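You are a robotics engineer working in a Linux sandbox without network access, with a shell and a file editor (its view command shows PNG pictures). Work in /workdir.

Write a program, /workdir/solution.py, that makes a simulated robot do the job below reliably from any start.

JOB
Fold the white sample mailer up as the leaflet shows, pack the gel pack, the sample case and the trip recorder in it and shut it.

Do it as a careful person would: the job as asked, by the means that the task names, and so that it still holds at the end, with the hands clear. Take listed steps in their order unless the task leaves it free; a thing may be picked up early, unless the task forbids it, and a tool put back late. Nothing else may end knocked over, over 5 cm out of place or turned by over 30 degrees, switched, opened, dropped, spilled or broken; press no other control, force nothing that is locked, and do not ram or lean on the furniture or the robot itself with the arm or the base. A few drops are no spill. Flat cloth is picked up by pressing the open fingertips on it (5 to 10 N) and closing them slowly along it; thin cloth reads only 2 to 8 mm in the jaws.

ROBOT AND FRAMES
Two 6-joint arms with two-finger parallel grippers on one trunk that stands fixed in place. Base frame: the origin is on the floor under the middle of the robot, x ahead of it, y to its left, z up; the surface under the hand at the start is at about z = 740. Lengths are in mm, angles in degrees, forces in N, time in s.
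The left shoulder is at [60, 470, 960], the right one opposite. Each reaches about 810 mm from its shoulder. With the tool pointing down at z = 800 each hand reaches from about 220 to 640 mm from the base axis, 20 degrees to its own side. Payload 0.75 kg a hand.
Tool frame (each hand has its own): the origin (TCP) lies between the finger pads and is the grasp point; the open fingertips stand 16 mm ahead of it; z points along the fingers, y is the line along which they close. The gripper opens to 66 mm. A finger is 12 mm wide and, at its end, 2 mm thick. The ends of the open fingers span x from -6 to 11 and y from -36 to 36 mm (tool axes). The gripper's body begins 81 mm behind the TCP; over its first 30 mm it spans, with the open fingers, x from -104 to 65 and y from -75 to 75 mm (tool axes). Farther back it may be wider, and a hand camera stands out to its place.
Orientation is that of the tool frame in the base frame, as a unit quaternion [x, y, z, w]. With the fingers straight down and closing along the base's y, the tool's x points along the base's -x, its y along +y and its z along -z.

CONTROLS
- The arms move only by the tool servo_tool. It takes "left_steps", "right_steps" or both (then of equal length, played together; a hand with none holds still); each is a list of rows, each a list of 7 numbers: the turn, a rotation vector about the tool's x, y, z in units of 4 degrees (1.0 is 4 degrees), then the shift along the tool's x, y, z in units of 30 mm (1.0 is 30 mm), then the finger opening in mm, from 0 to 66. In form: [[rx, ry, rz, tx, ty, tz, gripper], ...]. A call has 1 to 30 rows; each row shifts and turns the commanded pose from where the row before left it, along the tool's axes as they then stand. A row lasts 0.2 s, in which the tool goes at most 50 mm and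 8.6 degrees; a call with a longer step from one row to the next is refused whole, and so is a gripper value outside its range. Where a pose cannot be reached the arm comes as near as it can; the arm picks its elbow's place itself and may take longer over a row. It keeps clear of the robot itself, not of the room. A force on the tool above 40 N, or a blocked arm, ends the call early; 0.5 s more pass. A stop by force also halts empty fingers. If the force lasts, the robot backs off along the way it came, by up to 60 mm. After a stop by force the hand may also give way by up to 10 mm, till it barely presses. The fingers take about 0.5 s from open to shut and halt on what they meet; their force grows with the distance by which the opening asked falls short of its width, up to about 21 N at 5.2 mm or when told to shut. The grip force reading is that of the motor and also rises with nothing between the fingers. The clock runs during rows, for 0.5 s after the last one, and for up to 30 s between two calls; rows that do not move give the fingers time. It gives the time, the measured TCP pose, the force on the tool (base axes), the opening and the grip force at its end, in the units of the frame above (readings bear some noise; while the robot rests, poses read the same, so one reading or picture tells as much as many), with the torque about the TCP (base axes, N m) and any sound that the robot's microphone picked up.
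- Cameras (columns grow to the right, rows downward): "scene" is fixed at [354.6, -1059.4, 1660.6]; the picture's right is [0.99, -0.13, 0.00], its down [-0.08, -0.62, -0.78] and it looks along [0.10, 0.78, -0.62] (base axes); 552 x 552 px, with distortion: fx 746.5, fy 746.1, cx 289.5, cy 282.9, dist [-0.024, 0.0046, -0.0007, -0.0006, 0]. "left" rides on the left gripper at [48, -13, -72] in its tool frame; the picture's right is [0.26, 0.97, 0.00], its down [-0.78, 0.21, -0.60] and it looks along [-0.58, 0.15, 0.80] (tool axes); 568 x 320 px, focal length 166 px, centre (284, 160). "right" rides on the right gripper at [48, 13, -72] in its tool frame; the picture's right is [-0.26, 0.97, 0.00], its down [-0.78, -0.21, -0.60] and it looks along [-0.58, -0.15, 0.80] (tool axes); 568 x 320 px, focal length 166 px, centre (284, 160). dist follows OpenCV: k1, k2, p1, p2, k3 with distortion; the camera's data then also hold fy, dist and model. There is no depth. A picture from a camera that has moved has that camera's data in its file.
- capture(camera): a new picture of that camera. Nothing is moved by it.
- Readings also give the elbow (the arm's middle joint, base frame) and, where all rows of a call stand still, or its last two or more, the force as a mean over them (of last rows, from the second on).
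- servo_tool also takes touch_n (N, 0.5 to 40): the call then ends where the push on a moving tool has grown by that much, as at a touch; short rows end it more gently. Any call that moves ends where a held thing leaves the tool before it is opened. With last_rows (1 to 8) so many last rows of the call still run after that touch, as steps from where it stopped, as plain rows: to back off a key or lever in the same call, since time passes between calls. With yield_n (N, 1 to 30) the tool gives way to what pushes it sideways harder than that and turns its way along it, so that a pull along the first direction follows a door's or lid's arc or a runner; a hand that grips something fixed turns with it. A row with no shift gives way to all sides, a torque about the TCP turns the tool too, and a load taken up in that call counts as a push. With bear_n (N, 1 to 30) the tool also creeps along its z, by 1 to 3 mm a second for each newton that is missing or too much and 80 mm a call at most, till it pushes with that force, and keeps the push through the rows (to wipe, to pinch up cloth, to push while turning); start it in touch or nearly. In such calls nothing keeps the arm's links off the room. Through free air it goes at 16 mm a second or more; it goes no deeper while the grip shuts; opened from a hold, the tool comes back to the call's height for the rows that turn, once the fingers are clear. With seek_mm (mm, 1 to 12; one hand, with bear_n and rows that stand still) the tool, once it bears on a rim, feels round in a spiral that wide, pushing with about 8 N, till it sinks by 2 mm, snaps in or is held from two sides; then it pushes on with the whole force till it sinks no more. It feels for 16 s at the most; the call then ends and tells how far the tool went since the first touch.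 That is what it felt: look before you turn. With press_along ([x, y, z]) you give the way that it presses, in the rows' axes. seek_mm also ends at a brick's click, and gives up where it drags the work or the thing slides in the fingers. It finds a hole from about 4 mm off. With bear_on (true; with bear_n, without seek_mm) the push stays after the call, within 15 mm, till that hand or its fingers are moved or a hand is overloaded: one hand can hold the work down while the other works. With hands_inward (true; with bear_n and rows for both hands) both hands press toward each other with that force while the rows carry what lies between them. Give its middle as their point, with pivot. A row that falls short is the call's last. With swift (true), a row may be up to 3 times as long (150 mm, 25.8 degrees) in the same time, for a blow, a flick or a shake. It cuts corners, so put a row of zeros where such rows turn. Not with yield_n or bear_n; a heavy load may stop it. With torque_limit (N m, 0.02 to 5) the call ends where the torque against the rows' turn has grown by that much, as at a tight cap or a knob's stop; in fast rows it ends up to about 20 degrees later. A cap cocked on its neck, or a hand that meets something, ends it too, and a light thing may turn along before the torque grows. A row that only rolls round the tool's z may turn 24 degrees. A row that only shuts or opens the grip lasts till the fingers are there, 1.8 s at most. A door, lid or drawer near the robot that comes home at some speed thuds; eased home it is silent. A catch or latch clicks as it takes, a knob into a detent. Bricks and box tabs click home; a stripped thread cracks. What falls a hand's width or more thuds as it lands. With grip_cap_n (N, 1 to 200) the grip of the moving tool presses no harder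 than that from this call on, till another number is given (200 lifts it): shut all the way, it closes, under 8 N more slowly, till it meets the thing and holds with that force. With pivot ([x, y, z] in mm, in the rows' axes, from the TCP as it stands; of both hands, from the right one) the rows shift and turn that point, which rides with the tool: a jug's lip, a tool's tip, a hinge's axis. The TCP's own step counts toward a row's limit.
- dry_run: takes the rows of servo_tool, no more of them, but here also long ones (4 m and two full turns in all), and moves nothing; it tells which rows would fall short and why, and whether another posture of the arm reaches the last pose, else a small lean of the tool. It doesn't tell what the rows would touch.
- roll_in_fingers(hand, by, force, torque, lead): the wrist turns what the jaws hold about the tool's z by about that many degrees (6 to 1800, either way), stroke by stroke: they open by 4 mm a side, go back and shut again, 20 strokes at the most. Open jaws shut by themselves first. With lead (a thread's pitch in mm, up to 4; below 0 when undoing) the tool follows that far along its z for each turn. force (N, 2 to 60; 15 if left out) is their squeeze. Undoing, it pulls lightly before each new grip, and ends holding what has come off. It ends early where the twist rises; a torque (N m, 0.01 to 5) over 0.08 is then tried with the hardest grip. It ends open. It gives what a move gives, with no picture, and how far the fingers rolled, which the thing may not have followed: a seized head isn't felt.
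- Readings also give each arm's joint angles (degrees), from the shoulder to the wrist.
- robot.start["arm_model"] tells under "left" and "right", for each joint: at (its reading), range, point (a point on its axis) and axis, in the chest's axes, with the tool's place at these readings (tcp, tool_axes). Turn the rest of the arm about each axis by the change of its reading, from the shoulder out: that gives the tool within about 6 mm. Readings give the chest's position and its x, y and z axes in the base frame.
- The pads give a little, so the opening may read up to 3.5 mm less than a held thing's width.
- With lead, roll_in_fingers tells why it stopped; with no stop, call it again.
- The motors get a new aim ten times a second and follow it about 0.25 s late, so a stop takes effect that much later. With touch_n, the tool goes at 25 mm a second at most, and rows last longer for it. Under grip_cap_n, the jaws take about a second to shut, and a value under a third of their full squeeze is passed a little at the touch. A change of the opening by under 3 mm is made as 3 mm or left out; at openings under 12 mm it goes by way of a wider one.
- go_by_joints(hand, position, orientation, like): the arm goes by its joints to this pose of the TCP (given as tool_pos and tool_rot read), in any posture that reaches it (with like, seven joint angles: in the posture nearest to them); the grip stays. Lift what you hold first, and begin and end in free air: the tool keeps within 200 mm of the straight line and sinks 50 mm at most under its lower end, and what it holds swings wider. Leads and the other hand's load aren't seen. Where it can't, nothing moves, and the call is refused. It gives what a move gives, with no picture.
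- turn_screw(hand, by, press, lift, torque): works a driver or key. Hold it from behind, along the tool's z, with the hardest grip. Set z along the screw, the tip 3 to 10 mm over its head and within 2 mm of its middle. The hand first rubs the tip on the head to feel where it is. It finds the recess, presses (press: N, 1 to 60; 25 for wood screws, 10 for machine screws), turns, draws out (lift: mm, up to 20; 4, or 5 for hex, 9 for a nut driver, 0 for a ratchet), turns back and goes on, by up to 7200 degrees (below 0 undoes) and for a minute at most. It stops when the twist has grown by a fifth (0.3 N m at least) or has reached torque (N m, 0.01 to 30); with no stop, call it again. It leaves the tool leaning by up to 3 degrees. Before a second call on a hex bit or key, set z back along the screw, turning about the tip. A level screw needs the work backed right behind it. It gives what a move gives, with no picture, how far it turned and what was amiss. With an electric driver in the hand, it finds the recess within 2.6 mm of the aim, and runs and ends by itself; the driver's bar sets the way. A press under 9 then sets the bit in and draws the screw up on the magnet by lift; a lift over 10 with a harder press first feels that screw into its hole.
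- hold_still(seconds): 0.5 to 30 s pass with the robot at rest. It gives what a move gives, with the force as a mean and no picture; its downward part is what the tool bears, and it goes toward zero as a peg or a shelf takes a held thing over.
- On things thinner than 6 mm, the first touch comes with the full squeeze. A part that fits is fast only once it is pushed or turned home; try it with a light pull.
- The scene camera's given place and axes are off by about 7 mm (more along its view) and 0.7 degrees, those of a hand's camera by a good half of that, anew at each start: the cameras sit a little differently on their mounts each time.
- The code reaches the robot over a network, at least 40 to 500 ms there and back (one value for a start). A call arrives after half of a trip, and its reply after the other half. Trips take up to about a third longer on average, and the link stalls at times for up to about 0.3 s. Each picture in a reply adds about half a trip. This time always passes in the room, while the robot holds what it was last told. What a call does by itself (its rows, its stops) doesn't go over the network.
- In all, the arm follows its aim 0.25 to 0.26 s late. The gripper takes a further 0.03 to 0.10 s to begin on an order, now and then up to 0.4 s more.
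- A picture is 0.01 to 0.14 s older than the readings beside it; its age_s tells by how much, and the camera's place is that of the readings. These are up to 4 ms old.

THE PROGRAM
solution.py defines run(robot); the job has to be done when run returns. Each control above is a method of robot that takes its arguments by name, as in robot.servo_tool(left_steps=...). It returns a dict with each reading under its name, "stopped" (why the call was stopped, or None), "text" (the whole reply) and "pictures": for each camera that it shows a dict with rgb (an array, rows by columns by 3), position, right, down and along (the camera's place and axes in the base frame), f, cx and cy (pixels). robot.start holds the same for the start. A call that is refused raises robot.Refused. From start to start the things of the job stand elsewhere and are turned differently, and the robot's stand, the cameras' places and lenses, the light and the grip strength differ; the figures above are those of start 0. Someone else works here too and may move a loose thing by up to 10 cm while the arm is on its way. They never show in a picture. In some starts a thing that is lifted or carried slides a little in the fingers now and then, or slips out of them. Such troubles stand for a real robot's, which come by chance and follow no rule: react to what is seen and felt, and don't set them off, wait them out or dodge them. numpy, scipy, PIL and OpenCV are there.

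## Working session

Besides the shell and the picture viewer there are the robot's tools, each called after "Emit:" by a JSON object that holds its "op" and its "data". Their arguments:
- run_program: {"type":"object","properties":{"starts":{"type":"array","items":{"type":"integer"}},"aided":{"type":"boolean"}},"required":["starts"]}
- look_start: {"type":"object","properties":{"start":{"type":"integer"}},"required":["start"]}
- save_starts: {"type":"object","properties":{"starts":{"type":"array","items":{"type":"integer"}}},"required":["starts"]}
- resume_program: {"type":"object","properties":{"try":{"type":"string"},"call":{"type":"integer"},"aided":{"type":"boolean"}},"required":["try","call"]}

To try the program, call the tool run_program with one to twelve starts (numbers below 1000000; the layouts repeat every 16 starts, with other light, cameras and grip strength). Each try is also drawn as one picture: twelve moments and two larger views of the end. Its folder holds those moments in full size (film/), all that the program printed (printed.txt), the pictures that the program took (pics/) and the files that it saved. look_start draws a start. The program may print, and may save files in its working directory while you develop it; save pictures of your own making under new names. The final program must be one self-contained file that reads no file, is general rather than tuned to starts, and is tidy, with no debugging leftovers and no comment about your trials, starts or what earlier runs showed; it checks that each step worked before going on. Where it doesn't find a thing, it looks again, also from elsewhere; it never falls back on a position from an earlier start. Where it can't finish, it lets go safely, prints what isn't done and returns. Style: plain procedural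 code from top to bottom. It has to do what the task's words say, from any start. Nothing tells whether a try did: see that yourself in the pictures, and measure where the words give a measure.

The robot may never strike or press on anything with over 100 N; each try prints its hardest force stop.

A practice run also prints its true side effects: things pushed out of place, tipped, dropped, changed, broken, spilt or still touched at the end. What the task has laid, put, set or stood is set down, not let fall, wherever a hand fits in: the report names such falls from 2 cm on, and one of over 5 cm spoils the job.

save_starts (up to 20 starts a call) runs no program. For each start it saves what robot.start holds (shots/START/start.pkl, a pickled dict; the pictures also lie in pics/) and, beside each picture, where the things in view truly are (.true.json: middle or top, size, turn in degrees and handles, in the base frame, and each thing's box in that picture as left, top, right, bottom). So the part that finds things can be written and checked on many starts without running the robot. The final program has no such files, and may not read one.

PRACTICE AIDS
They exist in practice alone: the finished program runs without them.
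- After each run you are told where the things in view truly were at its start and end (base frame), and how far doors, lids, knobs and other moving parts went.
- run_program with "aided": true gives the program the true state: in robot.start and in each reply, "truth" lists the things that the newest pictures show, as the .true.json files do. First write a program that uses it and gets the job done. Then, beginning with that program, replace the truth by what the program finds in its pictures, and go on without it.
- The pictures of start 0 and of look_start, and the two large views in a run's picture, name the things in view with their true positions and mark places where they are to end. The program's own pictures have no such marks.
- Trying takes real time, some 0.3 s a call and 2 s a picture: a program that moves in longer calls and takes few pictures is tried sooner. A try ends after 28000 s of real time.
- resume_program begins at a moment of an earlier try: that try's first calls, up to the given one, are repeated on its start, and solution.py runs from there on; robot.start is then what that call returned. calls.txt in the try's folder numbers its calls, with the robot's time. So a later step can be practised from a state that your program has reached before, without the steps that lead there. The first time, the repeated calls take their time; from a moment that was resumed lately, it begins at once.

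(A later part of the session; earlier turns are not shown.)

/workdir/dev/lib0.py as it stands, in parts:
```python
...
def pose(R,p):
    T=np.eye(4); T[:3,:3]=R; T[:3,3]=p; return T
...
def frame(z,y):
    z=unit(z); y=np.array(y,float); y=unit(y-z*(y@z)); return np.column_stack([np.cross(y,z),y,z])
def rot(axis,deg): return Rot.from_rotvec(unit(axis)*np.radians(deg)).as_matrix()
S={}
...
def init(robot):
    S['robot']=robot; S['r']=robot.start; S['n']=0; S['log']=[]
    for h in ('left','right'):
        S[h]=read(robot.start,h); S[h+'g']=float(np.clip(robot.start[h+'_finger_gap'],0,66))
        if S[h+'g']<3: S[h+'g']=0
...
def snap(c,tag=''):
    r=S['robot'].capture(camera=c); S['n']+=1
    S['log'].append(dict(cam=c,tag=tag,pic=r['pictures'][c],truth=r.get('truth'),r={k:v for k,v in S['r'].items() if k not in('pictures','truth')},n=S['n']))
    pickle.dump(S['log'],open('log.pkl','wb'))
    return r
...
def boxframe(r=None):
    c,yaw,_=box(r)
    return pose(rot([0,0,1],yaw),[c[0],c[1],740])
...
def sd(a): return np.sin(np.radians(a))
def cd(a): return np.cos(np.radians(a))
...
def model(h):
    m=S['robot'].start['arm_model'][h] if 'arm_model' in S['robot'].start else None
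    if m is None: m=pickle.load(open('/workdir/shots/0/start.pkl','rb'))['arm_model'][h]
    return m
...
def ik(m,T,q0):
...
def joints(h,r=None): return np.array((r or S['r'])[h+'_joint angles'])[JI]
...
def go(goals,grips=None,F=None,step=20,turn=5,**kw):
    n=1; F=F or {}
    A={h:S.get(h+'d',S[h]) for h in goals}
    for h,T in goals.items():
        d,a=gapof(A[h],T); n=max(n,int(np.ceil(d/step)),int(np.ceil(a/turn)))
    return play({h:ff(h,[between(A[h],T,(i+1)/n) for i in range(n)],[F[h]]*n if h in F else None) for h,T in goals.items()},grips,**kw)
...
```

Emit:
{"op": "run_program", "data": {"starts": [1], "aided": true}}

```text
start 1: the program ran to its end; ended at 255 s after 134 calls; force stops 0; side effects: mailer is still touched; picture: runs/009_start1/film.png
truly, at the start (base frame, mm): white sample mailer middle [312.0, -12.0, 741.0], turned -83.0 degrees; gel pack middle [385.0, 304.0, 751.0], turned 100.0 degrees; white sample mailer inside top [313.0, -11.0, 743.0], turned -83.0 degrees; sample case middle [434.0, -217.0, 752.0], turned 81.0 degrees; trip recorder middle [324.0, -229.0, 749.0], turned -121.0 degrees; white sample mailer right side middle [326.0, -124.0, 741.0], turned to 0.0 degrees (shut 90.0, open 0.0); white sample mailer right front ear middle [246.0, -134.0, 741.0], turned to -0.0 degrees (shut 90.0, open 0.0); white sample mailer right back ear middle [403.0, -114.0, 741.0], turned to 0.0 degrees (shut 90.0, open 0.0); white sample mailer front wall middle [234.0, -21.0, 741.0], turned to -0.0 degrees (shut 90.0, open 0.0); white sample mailer left side middle [298.0, 101.0, 741.0], turned to 0.0 degrees (shut 90.0, open 0.0); white sample mailer back wall middle [389.0, -2.0, 741.0], turned to -0.0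 degrees (shut 90.0, open 0.0); white sample mailer right lid wing middle [477.0, -94.0, 741.0], turned to 0.0 degrees (shut 90.0, open 0.0); white sample mailer left front ear middle [218.0, 91.0, 741.0], turned to -0.0 degrees (shut 90.0, open 0.0); white sample mailer wall top middle [209.0, -24.0, 741.0], turned to -0.0 degrees (shut 90.0, open 0.0); white sample mailer inner wall middle [185.0, -27.0, 741.0], turned to -0.0 degrees (shut 90.0, open 0.0); white sample mailer left back ear middle [375.0, 110.0, 741.0], turned to 0.0 degrees (shut 90.0, open 0.0)
truly, at the end (base frame, mm): white sample mailer middle [312.0, -16.0, 741.0], turned -83.0 degrees; gel pack middle [385.0, 304.0, 751.0], turned 100.0 degrees; white sample mailer inside top [314.0, -16.0, 743.0], turned -83.0 degrees; sample case middle [434.0, -217.0, 752.0], turned 81.0 degrees; trip recorder middle [324.0, -229.0, 749.0], turned -121.0 degrees; white sample mailer right side middle [326.0, -128.0, 742.0], turned to 0.3 degrees (shut 90.0, open 0.0); white sample mailer left side middle [300.0, 83.0, 762.0], turned to 67.7 degrees (shut 90.0, open 0.0); white sample mailer front wall middle [235.0, -25.0, 742.0], turned to 0.1 degrees (shut 90.0, open 0.0); white sample mailer right front ear middle [247.0, -138.0, 742.0], turned to 0.1 degrees (shut 90.0, open 0.0); white sample mailer right back ear middle [403.0, -118.0, 742.0], turned to 0.2 degrees (shut 90.0, open 0.0); white sample mailer back wall middle [390.0, -6.0, 741.0], turned to 0.1 degrees (shut 90.0, open 0.0); white sample mailer left front ear middle [221.0, 73.0, 761.0], turned to 0.1 degrees (shut 90.0, open 0.0); white sample mailer left back ear middle [377.0, 92.0, 761.0], turned to 0.1 degrees (shut 90.0, open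 0.0); white sample mailer wall top middle [210.0, -28.0, 742.0], turned to -0.0 degrees (shut 90.0, open 0.0); white sample mailer inner wall middle [186.0, -31.0, 742.0], turned to -0.0 degrees (shut 90.0, open 0.0); white sample mailer right lid wing middle [478.0, -99.0, 742.0], turned to 0.0 degrees (shut 90.0, open 0.0)
truly, parts that move: white sample mailer right side turns from 90 (shut) to 0 (open) degrees: 0 at the start, 0 to 0.3 on the way, 0.3 at the end; white sample mailer right front ear turns from 90 (shut) to 0 (open) degrees: -0 at the start, -0 to 0.1 on the way, 0.1 at the end; white sample mailer right back ear turns from 90 (shut) to 0 (open) degrees: 0 at the start, 0 to 0.2 on the way, 0.2 at the end; white sample mailer front wall turns from 90 (shut) to 0 (open) degrees: -0 at the start, -0 to 0.1 on the way, 0.1 at the end; white sample mailer left side turns from 90 (shut) to 0 (open) degrees: 0 at the start, -0.1 to 126.4 on the way, 67.7 at the end; white sample mailer back wall turns from 90 (shut) to 0 (open) degrees: -0 at the start, -0 to 0.1 on the way, 0.1 at the end; white sample mailer right lid wing turns from 90 (shut) to 0 (open) degrees: 0 at the start, 0 to 0 on the way, 0 at the end; white sample mailer left front ear turns from 90 (shut) to 0 (open) degrees: -0 at the start, -0 to 0.1 on the way, 0.1 at the end
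32  l w [-118.    -0.    29.5] at [-120.2    0.1   27.5] F [-15.2  -1.6  -3.5] [313.0, -14.0] {'left side': 32.4}
33 back l w [-145.    -0.    29.5] at [-141.9   -1.    30.4] F [ 5.7  3.9 -8.7] [313.0, -14.0] {'left side': 10.3}
35 under l w [-116.    -0.     5.5] at [-116.7    0.4    5.5] F [-7.5 -4.4  4.9] [313.0, -14.0] {'left side': 14.7}
44 45 l w [-106.8   -0.    24.3] at [-111.3   -0.9   19.6] F [ -4.1   0.  -12.2] [313.0, -14.0] {'left side': 35.6}
49 back l w [-114.9   -0.     7. ] at [-114.8   -1.     8.3] F [0.2 0.3 3.9] [313.0, -14.0] {'left side': 19.3}
49  l w [-114.9   -0.     7. ] at [-115.6   -1.7    6.9] F [-0.2 -0.4  3.6] [313.0, -15.0] {'left side': 17.4}
63 70 l w [-96.6  -0.   30.8] at [-103.2   -0.6   24.9] F [-7.2 -1.1 -9.1] [313.0, -15.0] {'left side': 51.8}
68 back l w [-111.3   -0.    18.5] at [-111.    -1.1   19.8] F [2.3 2.5 3.2] [313.0, -15.0] {'left side': 36.0}
68  l w [-111.3   -0.    18.5] at [-112.5   -2.3   18. ] F [0.  1.1 2.2] [312.0, -15.0] {'left side': 33.0}
82 95 l w [-84.6  -0.   32.4] at [-88.3  -0.4  31.1] F [-11.6  -5.5   5.7] [313.0, -15.0] {'left side': 84.2}
87 back l w [-103.1   -0.    27.5] at [-102.8   -1.1   28.1] F [3.4 3.3 0.8] [312.0, -15.0] {'left side': 56.0}
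87  l w [-103.1   -0.    27.5] at [-104.7   -2.    26.7] F [-0.7  1.1  0.1] [312.0, -15.0] {'left side': 51.9}
100 115 l w [-75.2  -0.   29.9] at [-78.5   1.9  29.2] F [-11.3  -3.5   6.1] [312.0, -15.0] {'left side': 105.4}
105 back l w [-94.3   0.   31.6] at [-94.   -1.1  31. ] F [ 6.1  5.7 -8.7] [312.0, -15.0] {'left side': 73.8}
105  l w [-94.3   0.   31.6] at [-94.8  -1.3  31.9] F [ 5.   4.5 -8. ] [312.0, -15.0] {'left side': 72.7}
118 135 l w [-67.2  -0.   24.3] at [-69.9   2.9  24.9] F [-9.3 -2.9  7. ] [312.0, -15.0] {'left side': 126.3}
123 back l w [-84.6  -0.   32.4] at [-84.8  -1.5  32.1] F [ 7.1  6.1 -7.5] [312.0, -16.0] {'left side': 91.1}
123  l w [-84.6  -0.   32.4] at [-85.8  -2.1  33. ] F [ 3.6  1.9 -5.8] [312.0, -16.0] {'left side': 89.1}
124  l w [-140.   -0.   40.] at [-139.3   -2.1   44. ] F [ 1.1  1.3 -3.1] [312.0, -16.0] {'left side': 67.8}
124  l w [-140.   -0.   40.] at [-138.8   -1.9   45.6] F [ 1.1 -0.  -1.3] [312.0, -16.0] {'left side': 67.7}
124  l w [-140.   -0.   40.] at [-138.9   -1.5   46.4] F [0.1 0.1 0.4] [312.0, -16.0] {'left side': 67.7}
```

```bash
cd /workdir; head -5 $(ls -d runs/* | tail -1)/printed.txt;  python3 dev/sheet.py - "range(1,7)" 2
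```

```text
32  l w [-118.    -0.    29.5] at [-120.2    0.1   27.5] F [-15.2  -1.6  -3.5] [313.0, -14.0] {'left side': 32.4}
33 back l w [-145.    -0.    29.5] at [-141.9   -1.    30.4] F [ 5.7  3.9 -8.7] [313.0, -14.0] {'left side': 10.3}
35 under l w [-116.    -0.     5.5] at [-116.7    0.4    5.5] F [-7.5 -4.4  4.9] [313.0, -14.0] {'left side': 14.7}
44 45 l w [-106.8   -0.    24.3] at [-111.3   -0.9   19.6] F [ -4.1   0.  -12.2] [313.0, -14.0] {'left side': 35.6}
49 back l w [-114.9   -0.     7. ] at [-114.8   -1.     8.3] F [0.2 0.3 3.9] [313.0, -14.0] {'left side': 19.3}
runs/009_start1 7
```

View /workdir/v/a.png

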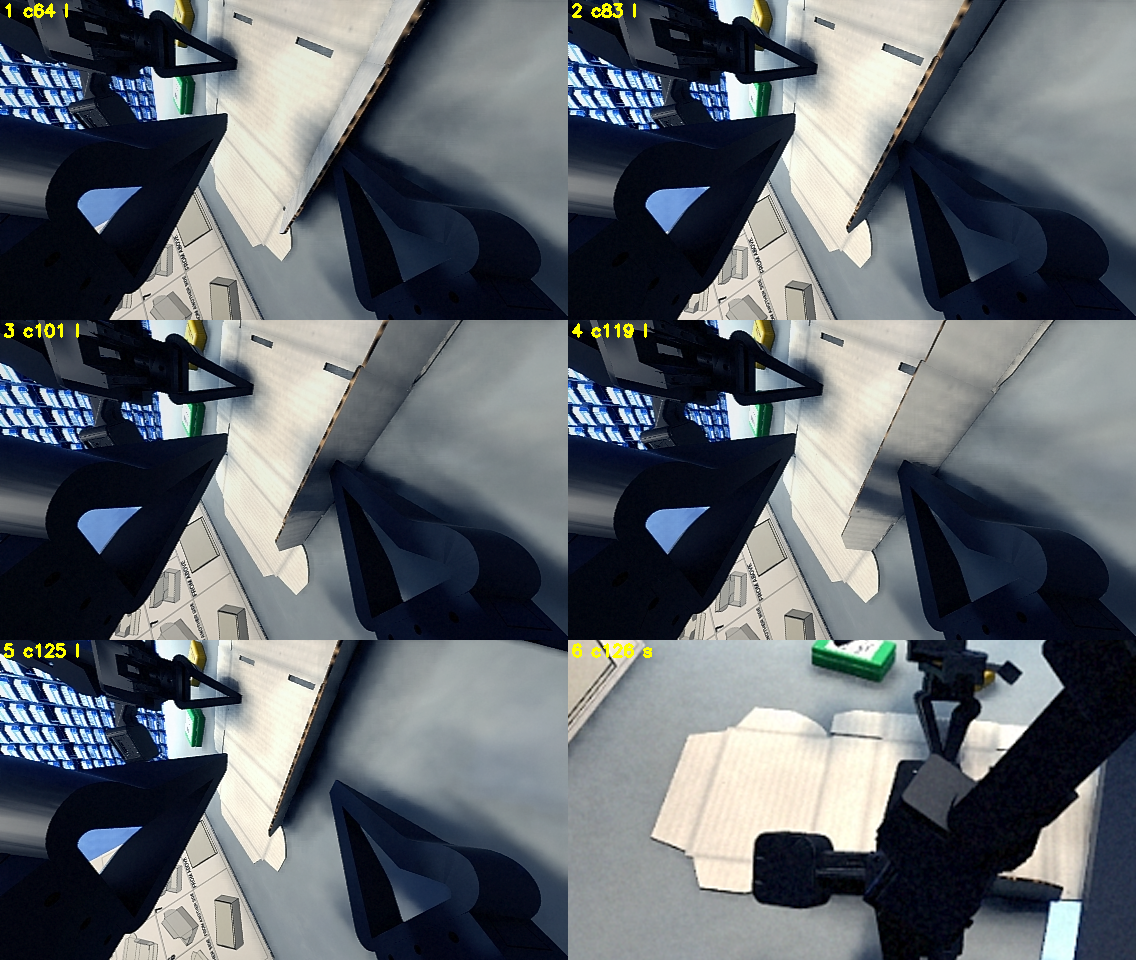

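```bash
cd /workdir
cat > dev/e.py <<'E'
def run(robot):
    init(robot)
    B=boxframe(); c=(B@[0,44,0,1])[:3]
    rng=np.random.default_rng(1)
    park={h:pose(frame([0,0,-1],[0,1,0]),[330,s*380,1000]) for h,s in(('left',1),('right',-1))}
    go(park,step=40,turn=8); snap('scene','clear')
    for h,s in (('left',1),('right',-1)):
        m=model(h)
        P=[]
        for (dx,dy,z,tilt,az,roll) in [(-80,110,950,0,0,0),(-60,60,880,10,-50,-40),(-20,100,860,0,0,-80),(-60,40,830,25,-70,-90),(-40,20,800,30,-90,0),(-60,120,820,50,-90,0),(0,140,790,50,-90,0),(60,150,850,50,-90,0),(-60,60,850,45,-20,80),(-30,100,850,20,-90,30),(-50,150,900,0,0,-120),(-80,100,880,70,-90,-90)]:
            zt=[sd(tilt)*cd(az),s*sd(tilt)*sd(az),-cd(tilt)]
            ax=np.cross([0,0,-1],zt)
            R=(rot(ax,tilt) if tilt else np.eye(3))@rot([0,0,1],s*roll)@frame([0,0,-1],[0,1,0])
            T=pose(R,[c[0]+dx,c[1]+s*dy,z])
            q,e=ik(m,T,joints(h))
            if e>1: print('skip'); continue
            go({h:T},step=40,turn=8); S['r']=robot.hold_still(seconds=0.5)
            snap(h); print(h,joints(h))
        go({h:park[h]},step=40,turn=8)
E
cat dev/lib0.py dev/e.py > solution.py
```

```text
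(no output)
```

Emit:
{"op": "run_program", "data": {"starts": [1,2,12], "aided": true}}

```text
start 1: the program crashed; ended at 44 s after 39 calls; force stops 0; side effects: none; picture: runs/010_start1/film.png
truly, at the start (base frame, mm): white sample mailer middle [312.0, -12.0, 741.0], turned -83.0 degrees; gel pack middle [385.0, 304.0, 751.0], turned 100.0 degrees; white sample mailer inside top [313.0, -11.0, 743.0], turned -83.0 degrees; sample case middle [434.0, -217.0, 752.0], turned 81.0 degrees; trip recorder middle [324.0, -229.0, 749.0], turned -121.0 degrees; white sample mailer right side middle [326.0, -124.0, 741.0], turned to 0.0 degrees (shut 90.0, open 0.0); white sample mailer right front ear middle [246.0, -134.0, 741.0], turned to -0.0 degrees (shut 90.0, open 0.0); white sample mailer right back ear middle [403.0, -114.0, 741.0], turned to 0.0 degrees (shut 90.0, open 0.0); white sample mailer front wall middle [234.0, -21.0, 741.0], turned to -0.0 degrees (shut 90.0, open 0.0); white sample mailer left side middle [298.0, 101.0, 741.0], turned to 0.0 degrees (shut 90.0, open 0.0); white sample mailer back wall middle [389.0, -2.0, 741.0], turned to -0.0 degrees (shut 90.0, open 0.0); white sample mailer right lid wing middle [477.0, -94.0, 741.0], turned to 0.0 degrees (shut 90.0, open 0.0); white sample mailer left front ear middle [218.0, 91.0, 741.0], turned to -0.0 degrees (shut 90.0, open 0.0); white sample mailer wall top middle [209.0, -24.0, 741.0], turned to -0.0 degrees (shut 90.0, open 0.0); white sample mailer inner wall middle [185.0, -27.0, 741.0], turned to -0.0 degrees (shut 90.0, open 0.0); white sample mailer left back ear middle [375.0, 110.0, 741.0], turned to 0.0 degrees (shut 90.0, open 0.0)
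truly, at the end (base frame, mm): white sample mailer middle [312.0, -12.0, 741.0], turned -83.0 degrees; gel pack middle [385.0, 304.0, 751.0], turned 100.0 degrees; white sample mailer inside top [313.0, -11.0, 743.0], turned -83.0 degrees; sample case middle [434.0, -217.0, 752.0], turned 81.0 degrees; trip recorder middle [324.0, -229.0, 749.0], turned -121.0 degrees; white sample mailer left back ear middle [375.0, 110.0, 741.0], turned to 0.0 degrees (shut 90.0, open 0.0); white sample mailer left side middle [298.0, 101.0, 741.0], turned to 0.0 degrees (shut 90.0, open 0.0); white sample mailer left lid wing middle [452.0, 109.0, 741.0], turned to 0.0 degrees (shut 90.0, open 0.0); white sample mailer left front ear middle [218.0, 91.0, 741.0], turned to -0.0 degrees (shut 90.0, open 0.0); white sample mailer back wall middle [389.0, -2.0, 741.0], turned to -0.0 degrees (shut 90.0, open 0.0); white sample mailer lid middle [462.0, 7.0, 741.0], turned to -0.0 degrees (shut 90.0, open 0.0); white sample mailer front wall middle [234.0, -21.0, 741.0], turned to -0.0 degrees (shut 90.0, open 0.0); white sample mailer lid flap middle [530.0, 15.0, 741.0], turned to 0.0 degrees (shut 90.0, open 0.0); white sample mailer wall top middle [209.0, -24.0, 741.0], turned to -0.0 degrees (shut 90.0, open 0.0); white sample mailer inner wall middle [185.0, -27.0, 741.0], turned to -0.0 degrees (shut 90.0, open 0.0); white sample mailer right back ear middle [403.0, -114.0, 741.0], turned to 0.0 degrees (shut 90.0, open 0.0)
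truly, parts that move: white sample mailer right side turns from 90 (shut) to 0 (open) degrees: 0 at the start, 0 to 0 on the way, 0 at the end; white sample mailer right front ear turns from 90 (shut) to 0 (open) degrees: -0 at the start, -0 to -0 on the way, -0 at the end; white sample mailer right back ear turns from 90 (shut) to 0 (open) degrees: 0 at the start, 0 to 0 on the way, 0 at the end; white sample mailer front wall turns from 90 (shut) to 0 (open) degrees: -0 at the start, -0 to -0 on the way, -0 at the end; white sample mailer left side turns from 90 (shut) to 0 (open) degrees: 0 at the start, 0 to 0 on the way, 0 at the end; white sample mailer back wall turns from 90 (shut) to 0 (open) degrees: -0 at the start, -0 to -0 on the way, -0 at the end; white sample mailer right lid wing turns from 90 (shut) to 0 (open) degrees: 0 at the start, 0 to 0 on the way, 0 at the end; white sample mailer left front ear turns from 90 (shut) to 0 (open) degrees: -0 at the start, -0 to -0 on the way, -0 at the end
left [59.6 15.7 90.6  0.5 74.1 59.5]
left [61.4 24.  92.7 -2.2 53.8 22.4]
left [ 53.8  29.4  86.9   0.   64.1 -25.9]
left [ 60.1  25.9 104.4   9.8  25.8 -37.9]
left [54.5 34.1 98.2 38.7 28.1 23. ]
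left [ 41.2  22.4 129.2 103.4  36.5 -52.6]
left [ 32.1  31.6 120.7  95.5  40.9 -52.8]
left [ 26.1  27.8 109.6  74.9  46.2 -31.3]
left [ 52.   18.1 125.9 175.3  12.6 -78.9]
left [39.2 31.1 86.4 23.2 59.3 22.3]
left [  41.3   22.1   89.2   -0.2   64.5 -113.6]
left [  23.6   35.7   99.3   68.4   82.4 -140.1]
Traceback (most recent call last):
  File "solution.py", line 169, in run
    go({h:park[h]},step=40,turn=8)
    ~~^^^^^^^^^^^^^^^^^^^^^^^^^^^^
  File "solution.py", line 123, in go
    return play({h:ff(h,[between(A[h],T,(i+1)/n) for i in range(n)],[F[h]]*n if h in F else None) for h,T in goals.items()},grips,**kw)
  File "solution.py", line 37, in play
    r=S['robot'].servo_tool(**a,**kw); S['r']=r; S['n']+=1
Refused: row 11 steps farther than a row can; nothing moved

start 2: the program crashed; ended at 79 s after 76 calls; force stops 0; side effects: none; picture: runs/010_start2/film.png
truly, at the start (base frame, mm): white sample mailer middle [400.0, -4.0, 741.0], turned 147.0 degrees; gel pack middle [484.0, 297.0, 751.0], turned -129.0 degrees; white sample mailer inside top [399.0, -5.0, 743.0], turned 147.0 degrees; sample case middle [455.0, -279.0, 752.0], turned 175.0 degrees; trip recorder middle [326.0, -295.0, 749.0], turned 158.0 degrees; white sample mailer right front ear middle [349.0, 125.0, 741.0], turned to -0.0 degrees (shut 90.0, open 0.0); white sample mailer right side middle [305.0, 58.0, 741.0], turned to 0.0 degrees (shut 90.0, open 0.0); white sample mailer front wall middle [442.0, 62.0, 741.0], turned to -0.0 degrees (shut 90.0, open 0.0); white sample mailer wall top middle [456.0, 83.0, 741.0], turned to -0.0 degrees (shut 90.0, open 0.0); white sample mailer inner wall middle [469.0, 103.0, 741.0], turned to 0.0 degrees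 (shut 90.0, open 0.0); white sample mailer left lid wing middle [402.0, -188.0, 741.0], turned to 0.0 degrees (shut 90.0, open 0.0); white sample mailer right back ear middle [263.0, -7.0, 741.0], turned to 0.0 degrees (shut 90.0, open 0.0); white sample mailer lid middle [317.0, -130.0, 741.0], turned to -0.0 degrees (shut 90.0, open 0.0); white sample mailer lid flap middle [280.0, -188.0, 741.0], turned to 0.0 degrees (shut 90.0, open 0.0); white sample mailer left back ear middle [452.0, -130.0, 741.0], turned to 0.0 degrees (shut 90.0, open 0.0); white sample mailer back wall middle [357.0, -69.0, 741.0], turned to -0.0 degrees (shut 90.0, open 0.0)
truly, at the end (base frame, mm): white sample mailer middle [400.0, -4.0, 741.0], turned 147.0 degrees; gel pack middle [484.0, 297.0, 751.0], turned -129.0 degrees; white sample mailer inside top [399.0, -5.0, 743.0], turned 147.0 degrees; sample case middle [455.0, -279.0, 752.0], turned 175.0 degrees; trip recorder middle [326.0, -295.0, 749.0], turned 158.0 degrees; white sample mailer right front ear middle [349.0, 125.0, 741.0], turned to -0.0 degrees (shut 90.0, open 0.0); white sample mailer right side middle [305.0, 58.0, 741.0], turned to 0.0 degrees (shut 90.0, open 0.0); white sample mailer left lid wing middle [402.0, -188.0, 741.0], turned to 0.0 degrees (shut 90.0, open 0.0); white sample mailer lid middle [317.0, -130.0, 741.0], turned to -0.0 degrees (shut 90.0, open 0.0); white sample mailer lid flap middle [280.0, -188.0, 741.0], turned to 0.0 degrees (shut 90.0, open 0.0); white sample mailer left back ear middle [452.0, -130.0, 741.0], turned to 0.0 degrees (shut 90.0, open 0.0); white sample mailer front wall middle [442.0, 62.0, 741.0], turned to -0.0 degrees (shut 90.0, open 0.0); white sample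 mailer back wall middle [357.0, -69.0, 741.0], turned to -0.0 degrees (shut 90.0, open 0.0); white sample mailer wall top middle [456.0, 83.0, 741.0], turned to -0.0 degrees (shut 90.0, open 0.0); white sample mailer right back ear middle [263.0, -7.0, 741.0], turned to 0.0 degrees (shut 90.0, open 0.0); white sample mailer inner wall middle [469.0, 103.0, 741.0], turned to 0.0 degrees (shut 90.0, open 0.0)
truly, parts that move: white sample mailer right front ear turns from 90 (shut) to 0 (open) degrees: -0 at the start, -0 to -0 on the way, -0 at the end; white sample mailer right side turns from 90 (shut) to 0 (open) degrees: 0 at the start, 0 to 0 on the way, 0 at the end; white sample mailer front wall turns from 90 (shut) to 0 (open) degrees: -0 at the start, -0 to -0 on the way, -0 at the end; white sample mailer wall top turns from 90 (shut) to 0 (open) degrees: -0 at the start, -0 to -0 on the way, -0 at the end; white sample mailer inner wall turns from 90 (shut) to 0 (open) degrees: 0 at the start, 0 to 0 on the way, 0 at the end; white sample mailer left lid wing turns from 90 (shut) to 0 (open) degrees: 0 at the start, 0 to 0 on the way, 0 at the end; white sample mailer right back ear turns from 90 (shut) to 0 (open) degrees: 0 at the start, 0 to 0 on the way, 0 at the end; white sample mailer lid turns from 90 (shut) to 0 (open) degrees: -0 at the start, -0 to -0 on the way, -0 at the end
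left [59.6 22.7 79.6  0.2 77.4 59.3]
left [61.1 31.1 80.7 -2.5 58.9 22.4]
left [ 54.1  36.4  74.6  -0.1  69.  -25.7]
left [ 59.8  31.9  93.7   8.7  30.6 -36.9]
left [54.7 39.9 86.7 33.  32.5 29.8]
left [ 42.9  26.8 120.5  99.2  34.6 -45.6]
left [ 34.7  35.2 112.2  92.3  39.2 -45.4]
left [ 28.8  32.5 100.8  72.3  45.2 -24.9]
left [ 52.4  23.2 116.9 173.5   8.4 -76.6]
left [ 51.8  22.9 116.7 159.3   7.1 -64.1]
left [ 57.6  10.8 120.  -26.5  21.8 -24.4]
left [ 54.5  10.  127.   -9.1   1.3 -38.5]
right [53.4 10.6 97.8  0.3 71.8 53.2]
right [ 55.6  19.  100.9  -1.6  50.3  16.7]
right [ 47.9  25.1  94.   -0.2  60.9 -32. ]
right [ 53.6  22.1 111.5  16.9  23.9 -50.7]
right [ 48.2  31.1 104.2  43.6  28.5  12.2]
right [ 31.5  21.2 131.8  95.9  41.1 -54. ]
right [ 23.4  31.2 121.4  88.3  44.8 -53.4]
right [ 18.6  27.8 109.1  70.4  50.6 -32.9]
right [ 47.   15.2 131.1 174.8  14.4 -78.7]
right [33.9 27.7 92.7 23.3 57.2 20.4]
right [  36.2   18.5   95.3   -0.6   62.8 -114.1]
right [  17.3   33.3  104.7   67.1   82.4 -142.6]
Traceback (most recent call last):
  File "solution.py", line 169, in run
    go({h:park[h]},step=40,turn=8)
    ~~^^^^^^^^^^^^^^^^^^^^^^^^^^^^
  File "solution.py", line 123, in go
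    return play({h:ff(h,[between(A[h],T,(i+1)/n) for i in range(n)],[F[h]]*n if h in F else None) for h,T in goals.items()},grips,**kw)
  File "solution.py", line 37, in play
    r=S['robot'].servo_tool(**a,**kw); S['r']=r; S['n']+=1
Refused: row 11 steps farther than a row can; nothing moved

start 12: the program crashed; ended at 44 s after 39 calls; force stops 0; side effects: none; picture: runs/010_start12/film.png
truly, at the start (base frame, mm): white sample mailer middle [429.0, 19.0, 741.0], turned 108.0 degrees; gel pack middle [340.0, 306.0, 751.0], turned 76.0 degrees; white sample mailer inside top [427.0, 19.0, 743.0], turned 108.0 degrees; sample case middle [416.0, -293.0, 752.0], turned -110.0 degrees; trip recorder middle [593.0, -223.0, 749.0], turned 85.0 degrees; white sample mailer right back ear middle [320.0, 102.0, 741.0], turned to 0.0 degrees (shut 90.0, open 0.0); white sample mailer right side middle [393.0, 127.0, 741.0], turned to 0.0 degrees (shut 90.0, open 0.0); white sample mailer right lid wing middle [251.0, 69.0, 741.0], turned to 0.0 degrees (shut 90.0, open 0.0); white sample mailer back wall middle [354.0, -5.0, 741.0], turned to -0.0 degrees (shut 90.0, open 0.0); white sample mailer right front ear middle [470.0, 151.0, 741.0], turned to -0.0 degrees (shut 90.0, open 0.0); white sample mailer lid middle [285.0, -28.0, 741.0], turned to -0.0 degrees (shut 90.0, open 0.0); white sample mailer left lid wing middle [314.0, -126.0, 741.0], turned to 0.0 degrees (shut 90.0, open 0.0); white sample mailer left back ear middle [390.0, -112.0, 741.0], turned to 0.0 degrees (shut 90.0, open 0.0); white sample mailer front wall middle [503.0, 43.0, 741.0], turned to -0.0 degrees (shut 90.0, open 0.0); white sample mailer lid flap middle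 [220.0, -49.0, 741.0], turned to 0.0 degrees (shut 90.0, open 0.0); white sample mailer wall top middle [527.0, 51.0, 741.0], turned to -0.0 degrees (shut 90.0, open 0.0)
truly, at the end (base frame, mm): white sample mailer middle [429.0, 19.0, 741.0], turned 108.0 degrees; gel pack middle [340.0, 306.0, 751.0], turned 76.0 degrees; white sample mailer inside top [427.0, 19.0, 743.0], turned 108.0 degrees; sample case middle [416.0, -293.0, 752.0], turned -110.0 degrees; trip recorder middle [593.0, -223.0, 749.0], turned 85.0 degrees; white sample mailer right back ear middle [320.0, 102.0, 741.0], turned to 0.0 degrees (shut 90.0, open 0.0); white sample mailer right side middle [393.0, 127.0, 741.0], turned to 0.0 degrees (shut 90.0, open 0.0); white sample mailer right lid wing middle [251.0, 69.0, 741.0], turned to 0.0 degrees (shut 90.0, open 0.0); white sample mailer back wall middle [354.0, -5.0, 741.0], turned to -0.0 degrees (shut 90.0, open 0.0); white sample mailer right front ear middle [470.0, 151.0, 741.0], turned to -0.0 degrees (shut 90.0, open 0.0); white sample mailer lid middle [285.0, -28.0, 741.0], turned to -0.0 degrees (shut 90.0, open 0.0); white sample mailer front wall middle [503.0, 43.0, 741.0], turned to -0.0 degrees (shut 90.0, open 0.0); white sample mailer lid flap middle [220.0, -49.0, 741.0], turned to 0.0 degrees (shut 90.0, open 0.0); white sample mailer wall top middle [527.0, 51.0, 741.0], turned to -0.0 degrees (shut 90.0, open 0.0); white sample mailer inner wall middle [550.0, 59.0, 741.0], turned to 0.0 degrees (shut 90.0, open 0.0); white sample mailer left back ear middle [390.0, -112.0, 741.0], turned to 0.0 degrees (shut 90.0, open 0.0)
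truly, parts that move: white sample mailer right back ear turns from 90 (shut) to 0 (open) degrees: 0 at the start, 0 to 0 on the way, 0 at the end; white sample mailer right side turns from 90 (shut) to 0 (open) degrees: 0 at the start, 0 to 0 on the way, 0 at the end; white sample mailer right lid wing turns from 90 (shut) to 0 (open) degrees: 0 at the start, 0 to 0 on the way, 0 at the end; white sample mailer back wall turns from 90 (shut) to 0 (open) degrees: -0 at the start, -0 to -0 on the way, -0 at the end; white sample mailer right front ear turns from 90 (shut) to 0 (open) degrees: -0 at the start, -0 to -0 on the way, -0 at the end; white sample mailer lid turns from 90 (shut) to 0 (open) degrees: -0 at the start, -0 to -0 on the way, -0 at the end; white sample mailer left lid wing turns from 90 (shut) to 0 (open) degrees: 0 at the start, 0 to 0 on the way, 0 at the end; white sample mailer left back ear turns from 90 (shut) to 0 (open) degrees: 0 at the start, 0 to 0 on the way, 0 at the end
left [55.4 16.3 89.7  0.2 74.1 55. ]
left [57.1 24.8 91.  -1.5 54.6 18. ]
left [ 50.   30.9  84.   -0.2  65.2 -29.8]
left [ 55.7  26.9 102.5  12.9  27.4 -44.7]
left [50.2 35.2 95.7 38.4 30.8 19.7]
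left [ 35.8  24.4 125.5  96.   38.9 -49.2]
left [ 27.5  33.9 115.4  88.3  43.3 -48.4]
left [ 22.4  31.1 102.9  70.2  49.3 -28. ]
left [ 48.8  19.2 123.9 175.8  10.7 -78.9]
left [ 46.4  18.6 122.3 133.9   7.9 -41.9]
left [ 52.3   6.  124.9 -19.1  22.5 -35.1]
left [ 49.1   5.3 131.2  30.2   5.5 -81.3]
Traceback (most recent call last):
  File "solution.py", line 169, in run
    go({h:park[h]},step=40,turn=8)
    ~~^^^^^^^^^^^^^^^^^^^^^^^^^^^^
  File "solution.py", line 123, in go
    return play({h:ff(h,[between(A[h],T,(i+1)/n) for i in range(n)],[F[h]]*n if h in F else None) for h,T in goals.items()},grips,**kw)
  File "solution.py", line 37, in play
    r=S['robot'].servo_tool(**a,**kw); S['r']=r; S['n']+=1
Refused: row 11 steps farther than a row can; nothing moved
```

```bash
cd /workdir; ls runs; python3 dev/sheet.py - "range(1,13)" 3 0.8
```

```text
002_start1
003_start1
004_start3
005_start1
006_start1
006_start2
007_start1
008_start1
009_start1
010_start1
010_start12
010_start2
runs/010_start2 25
```

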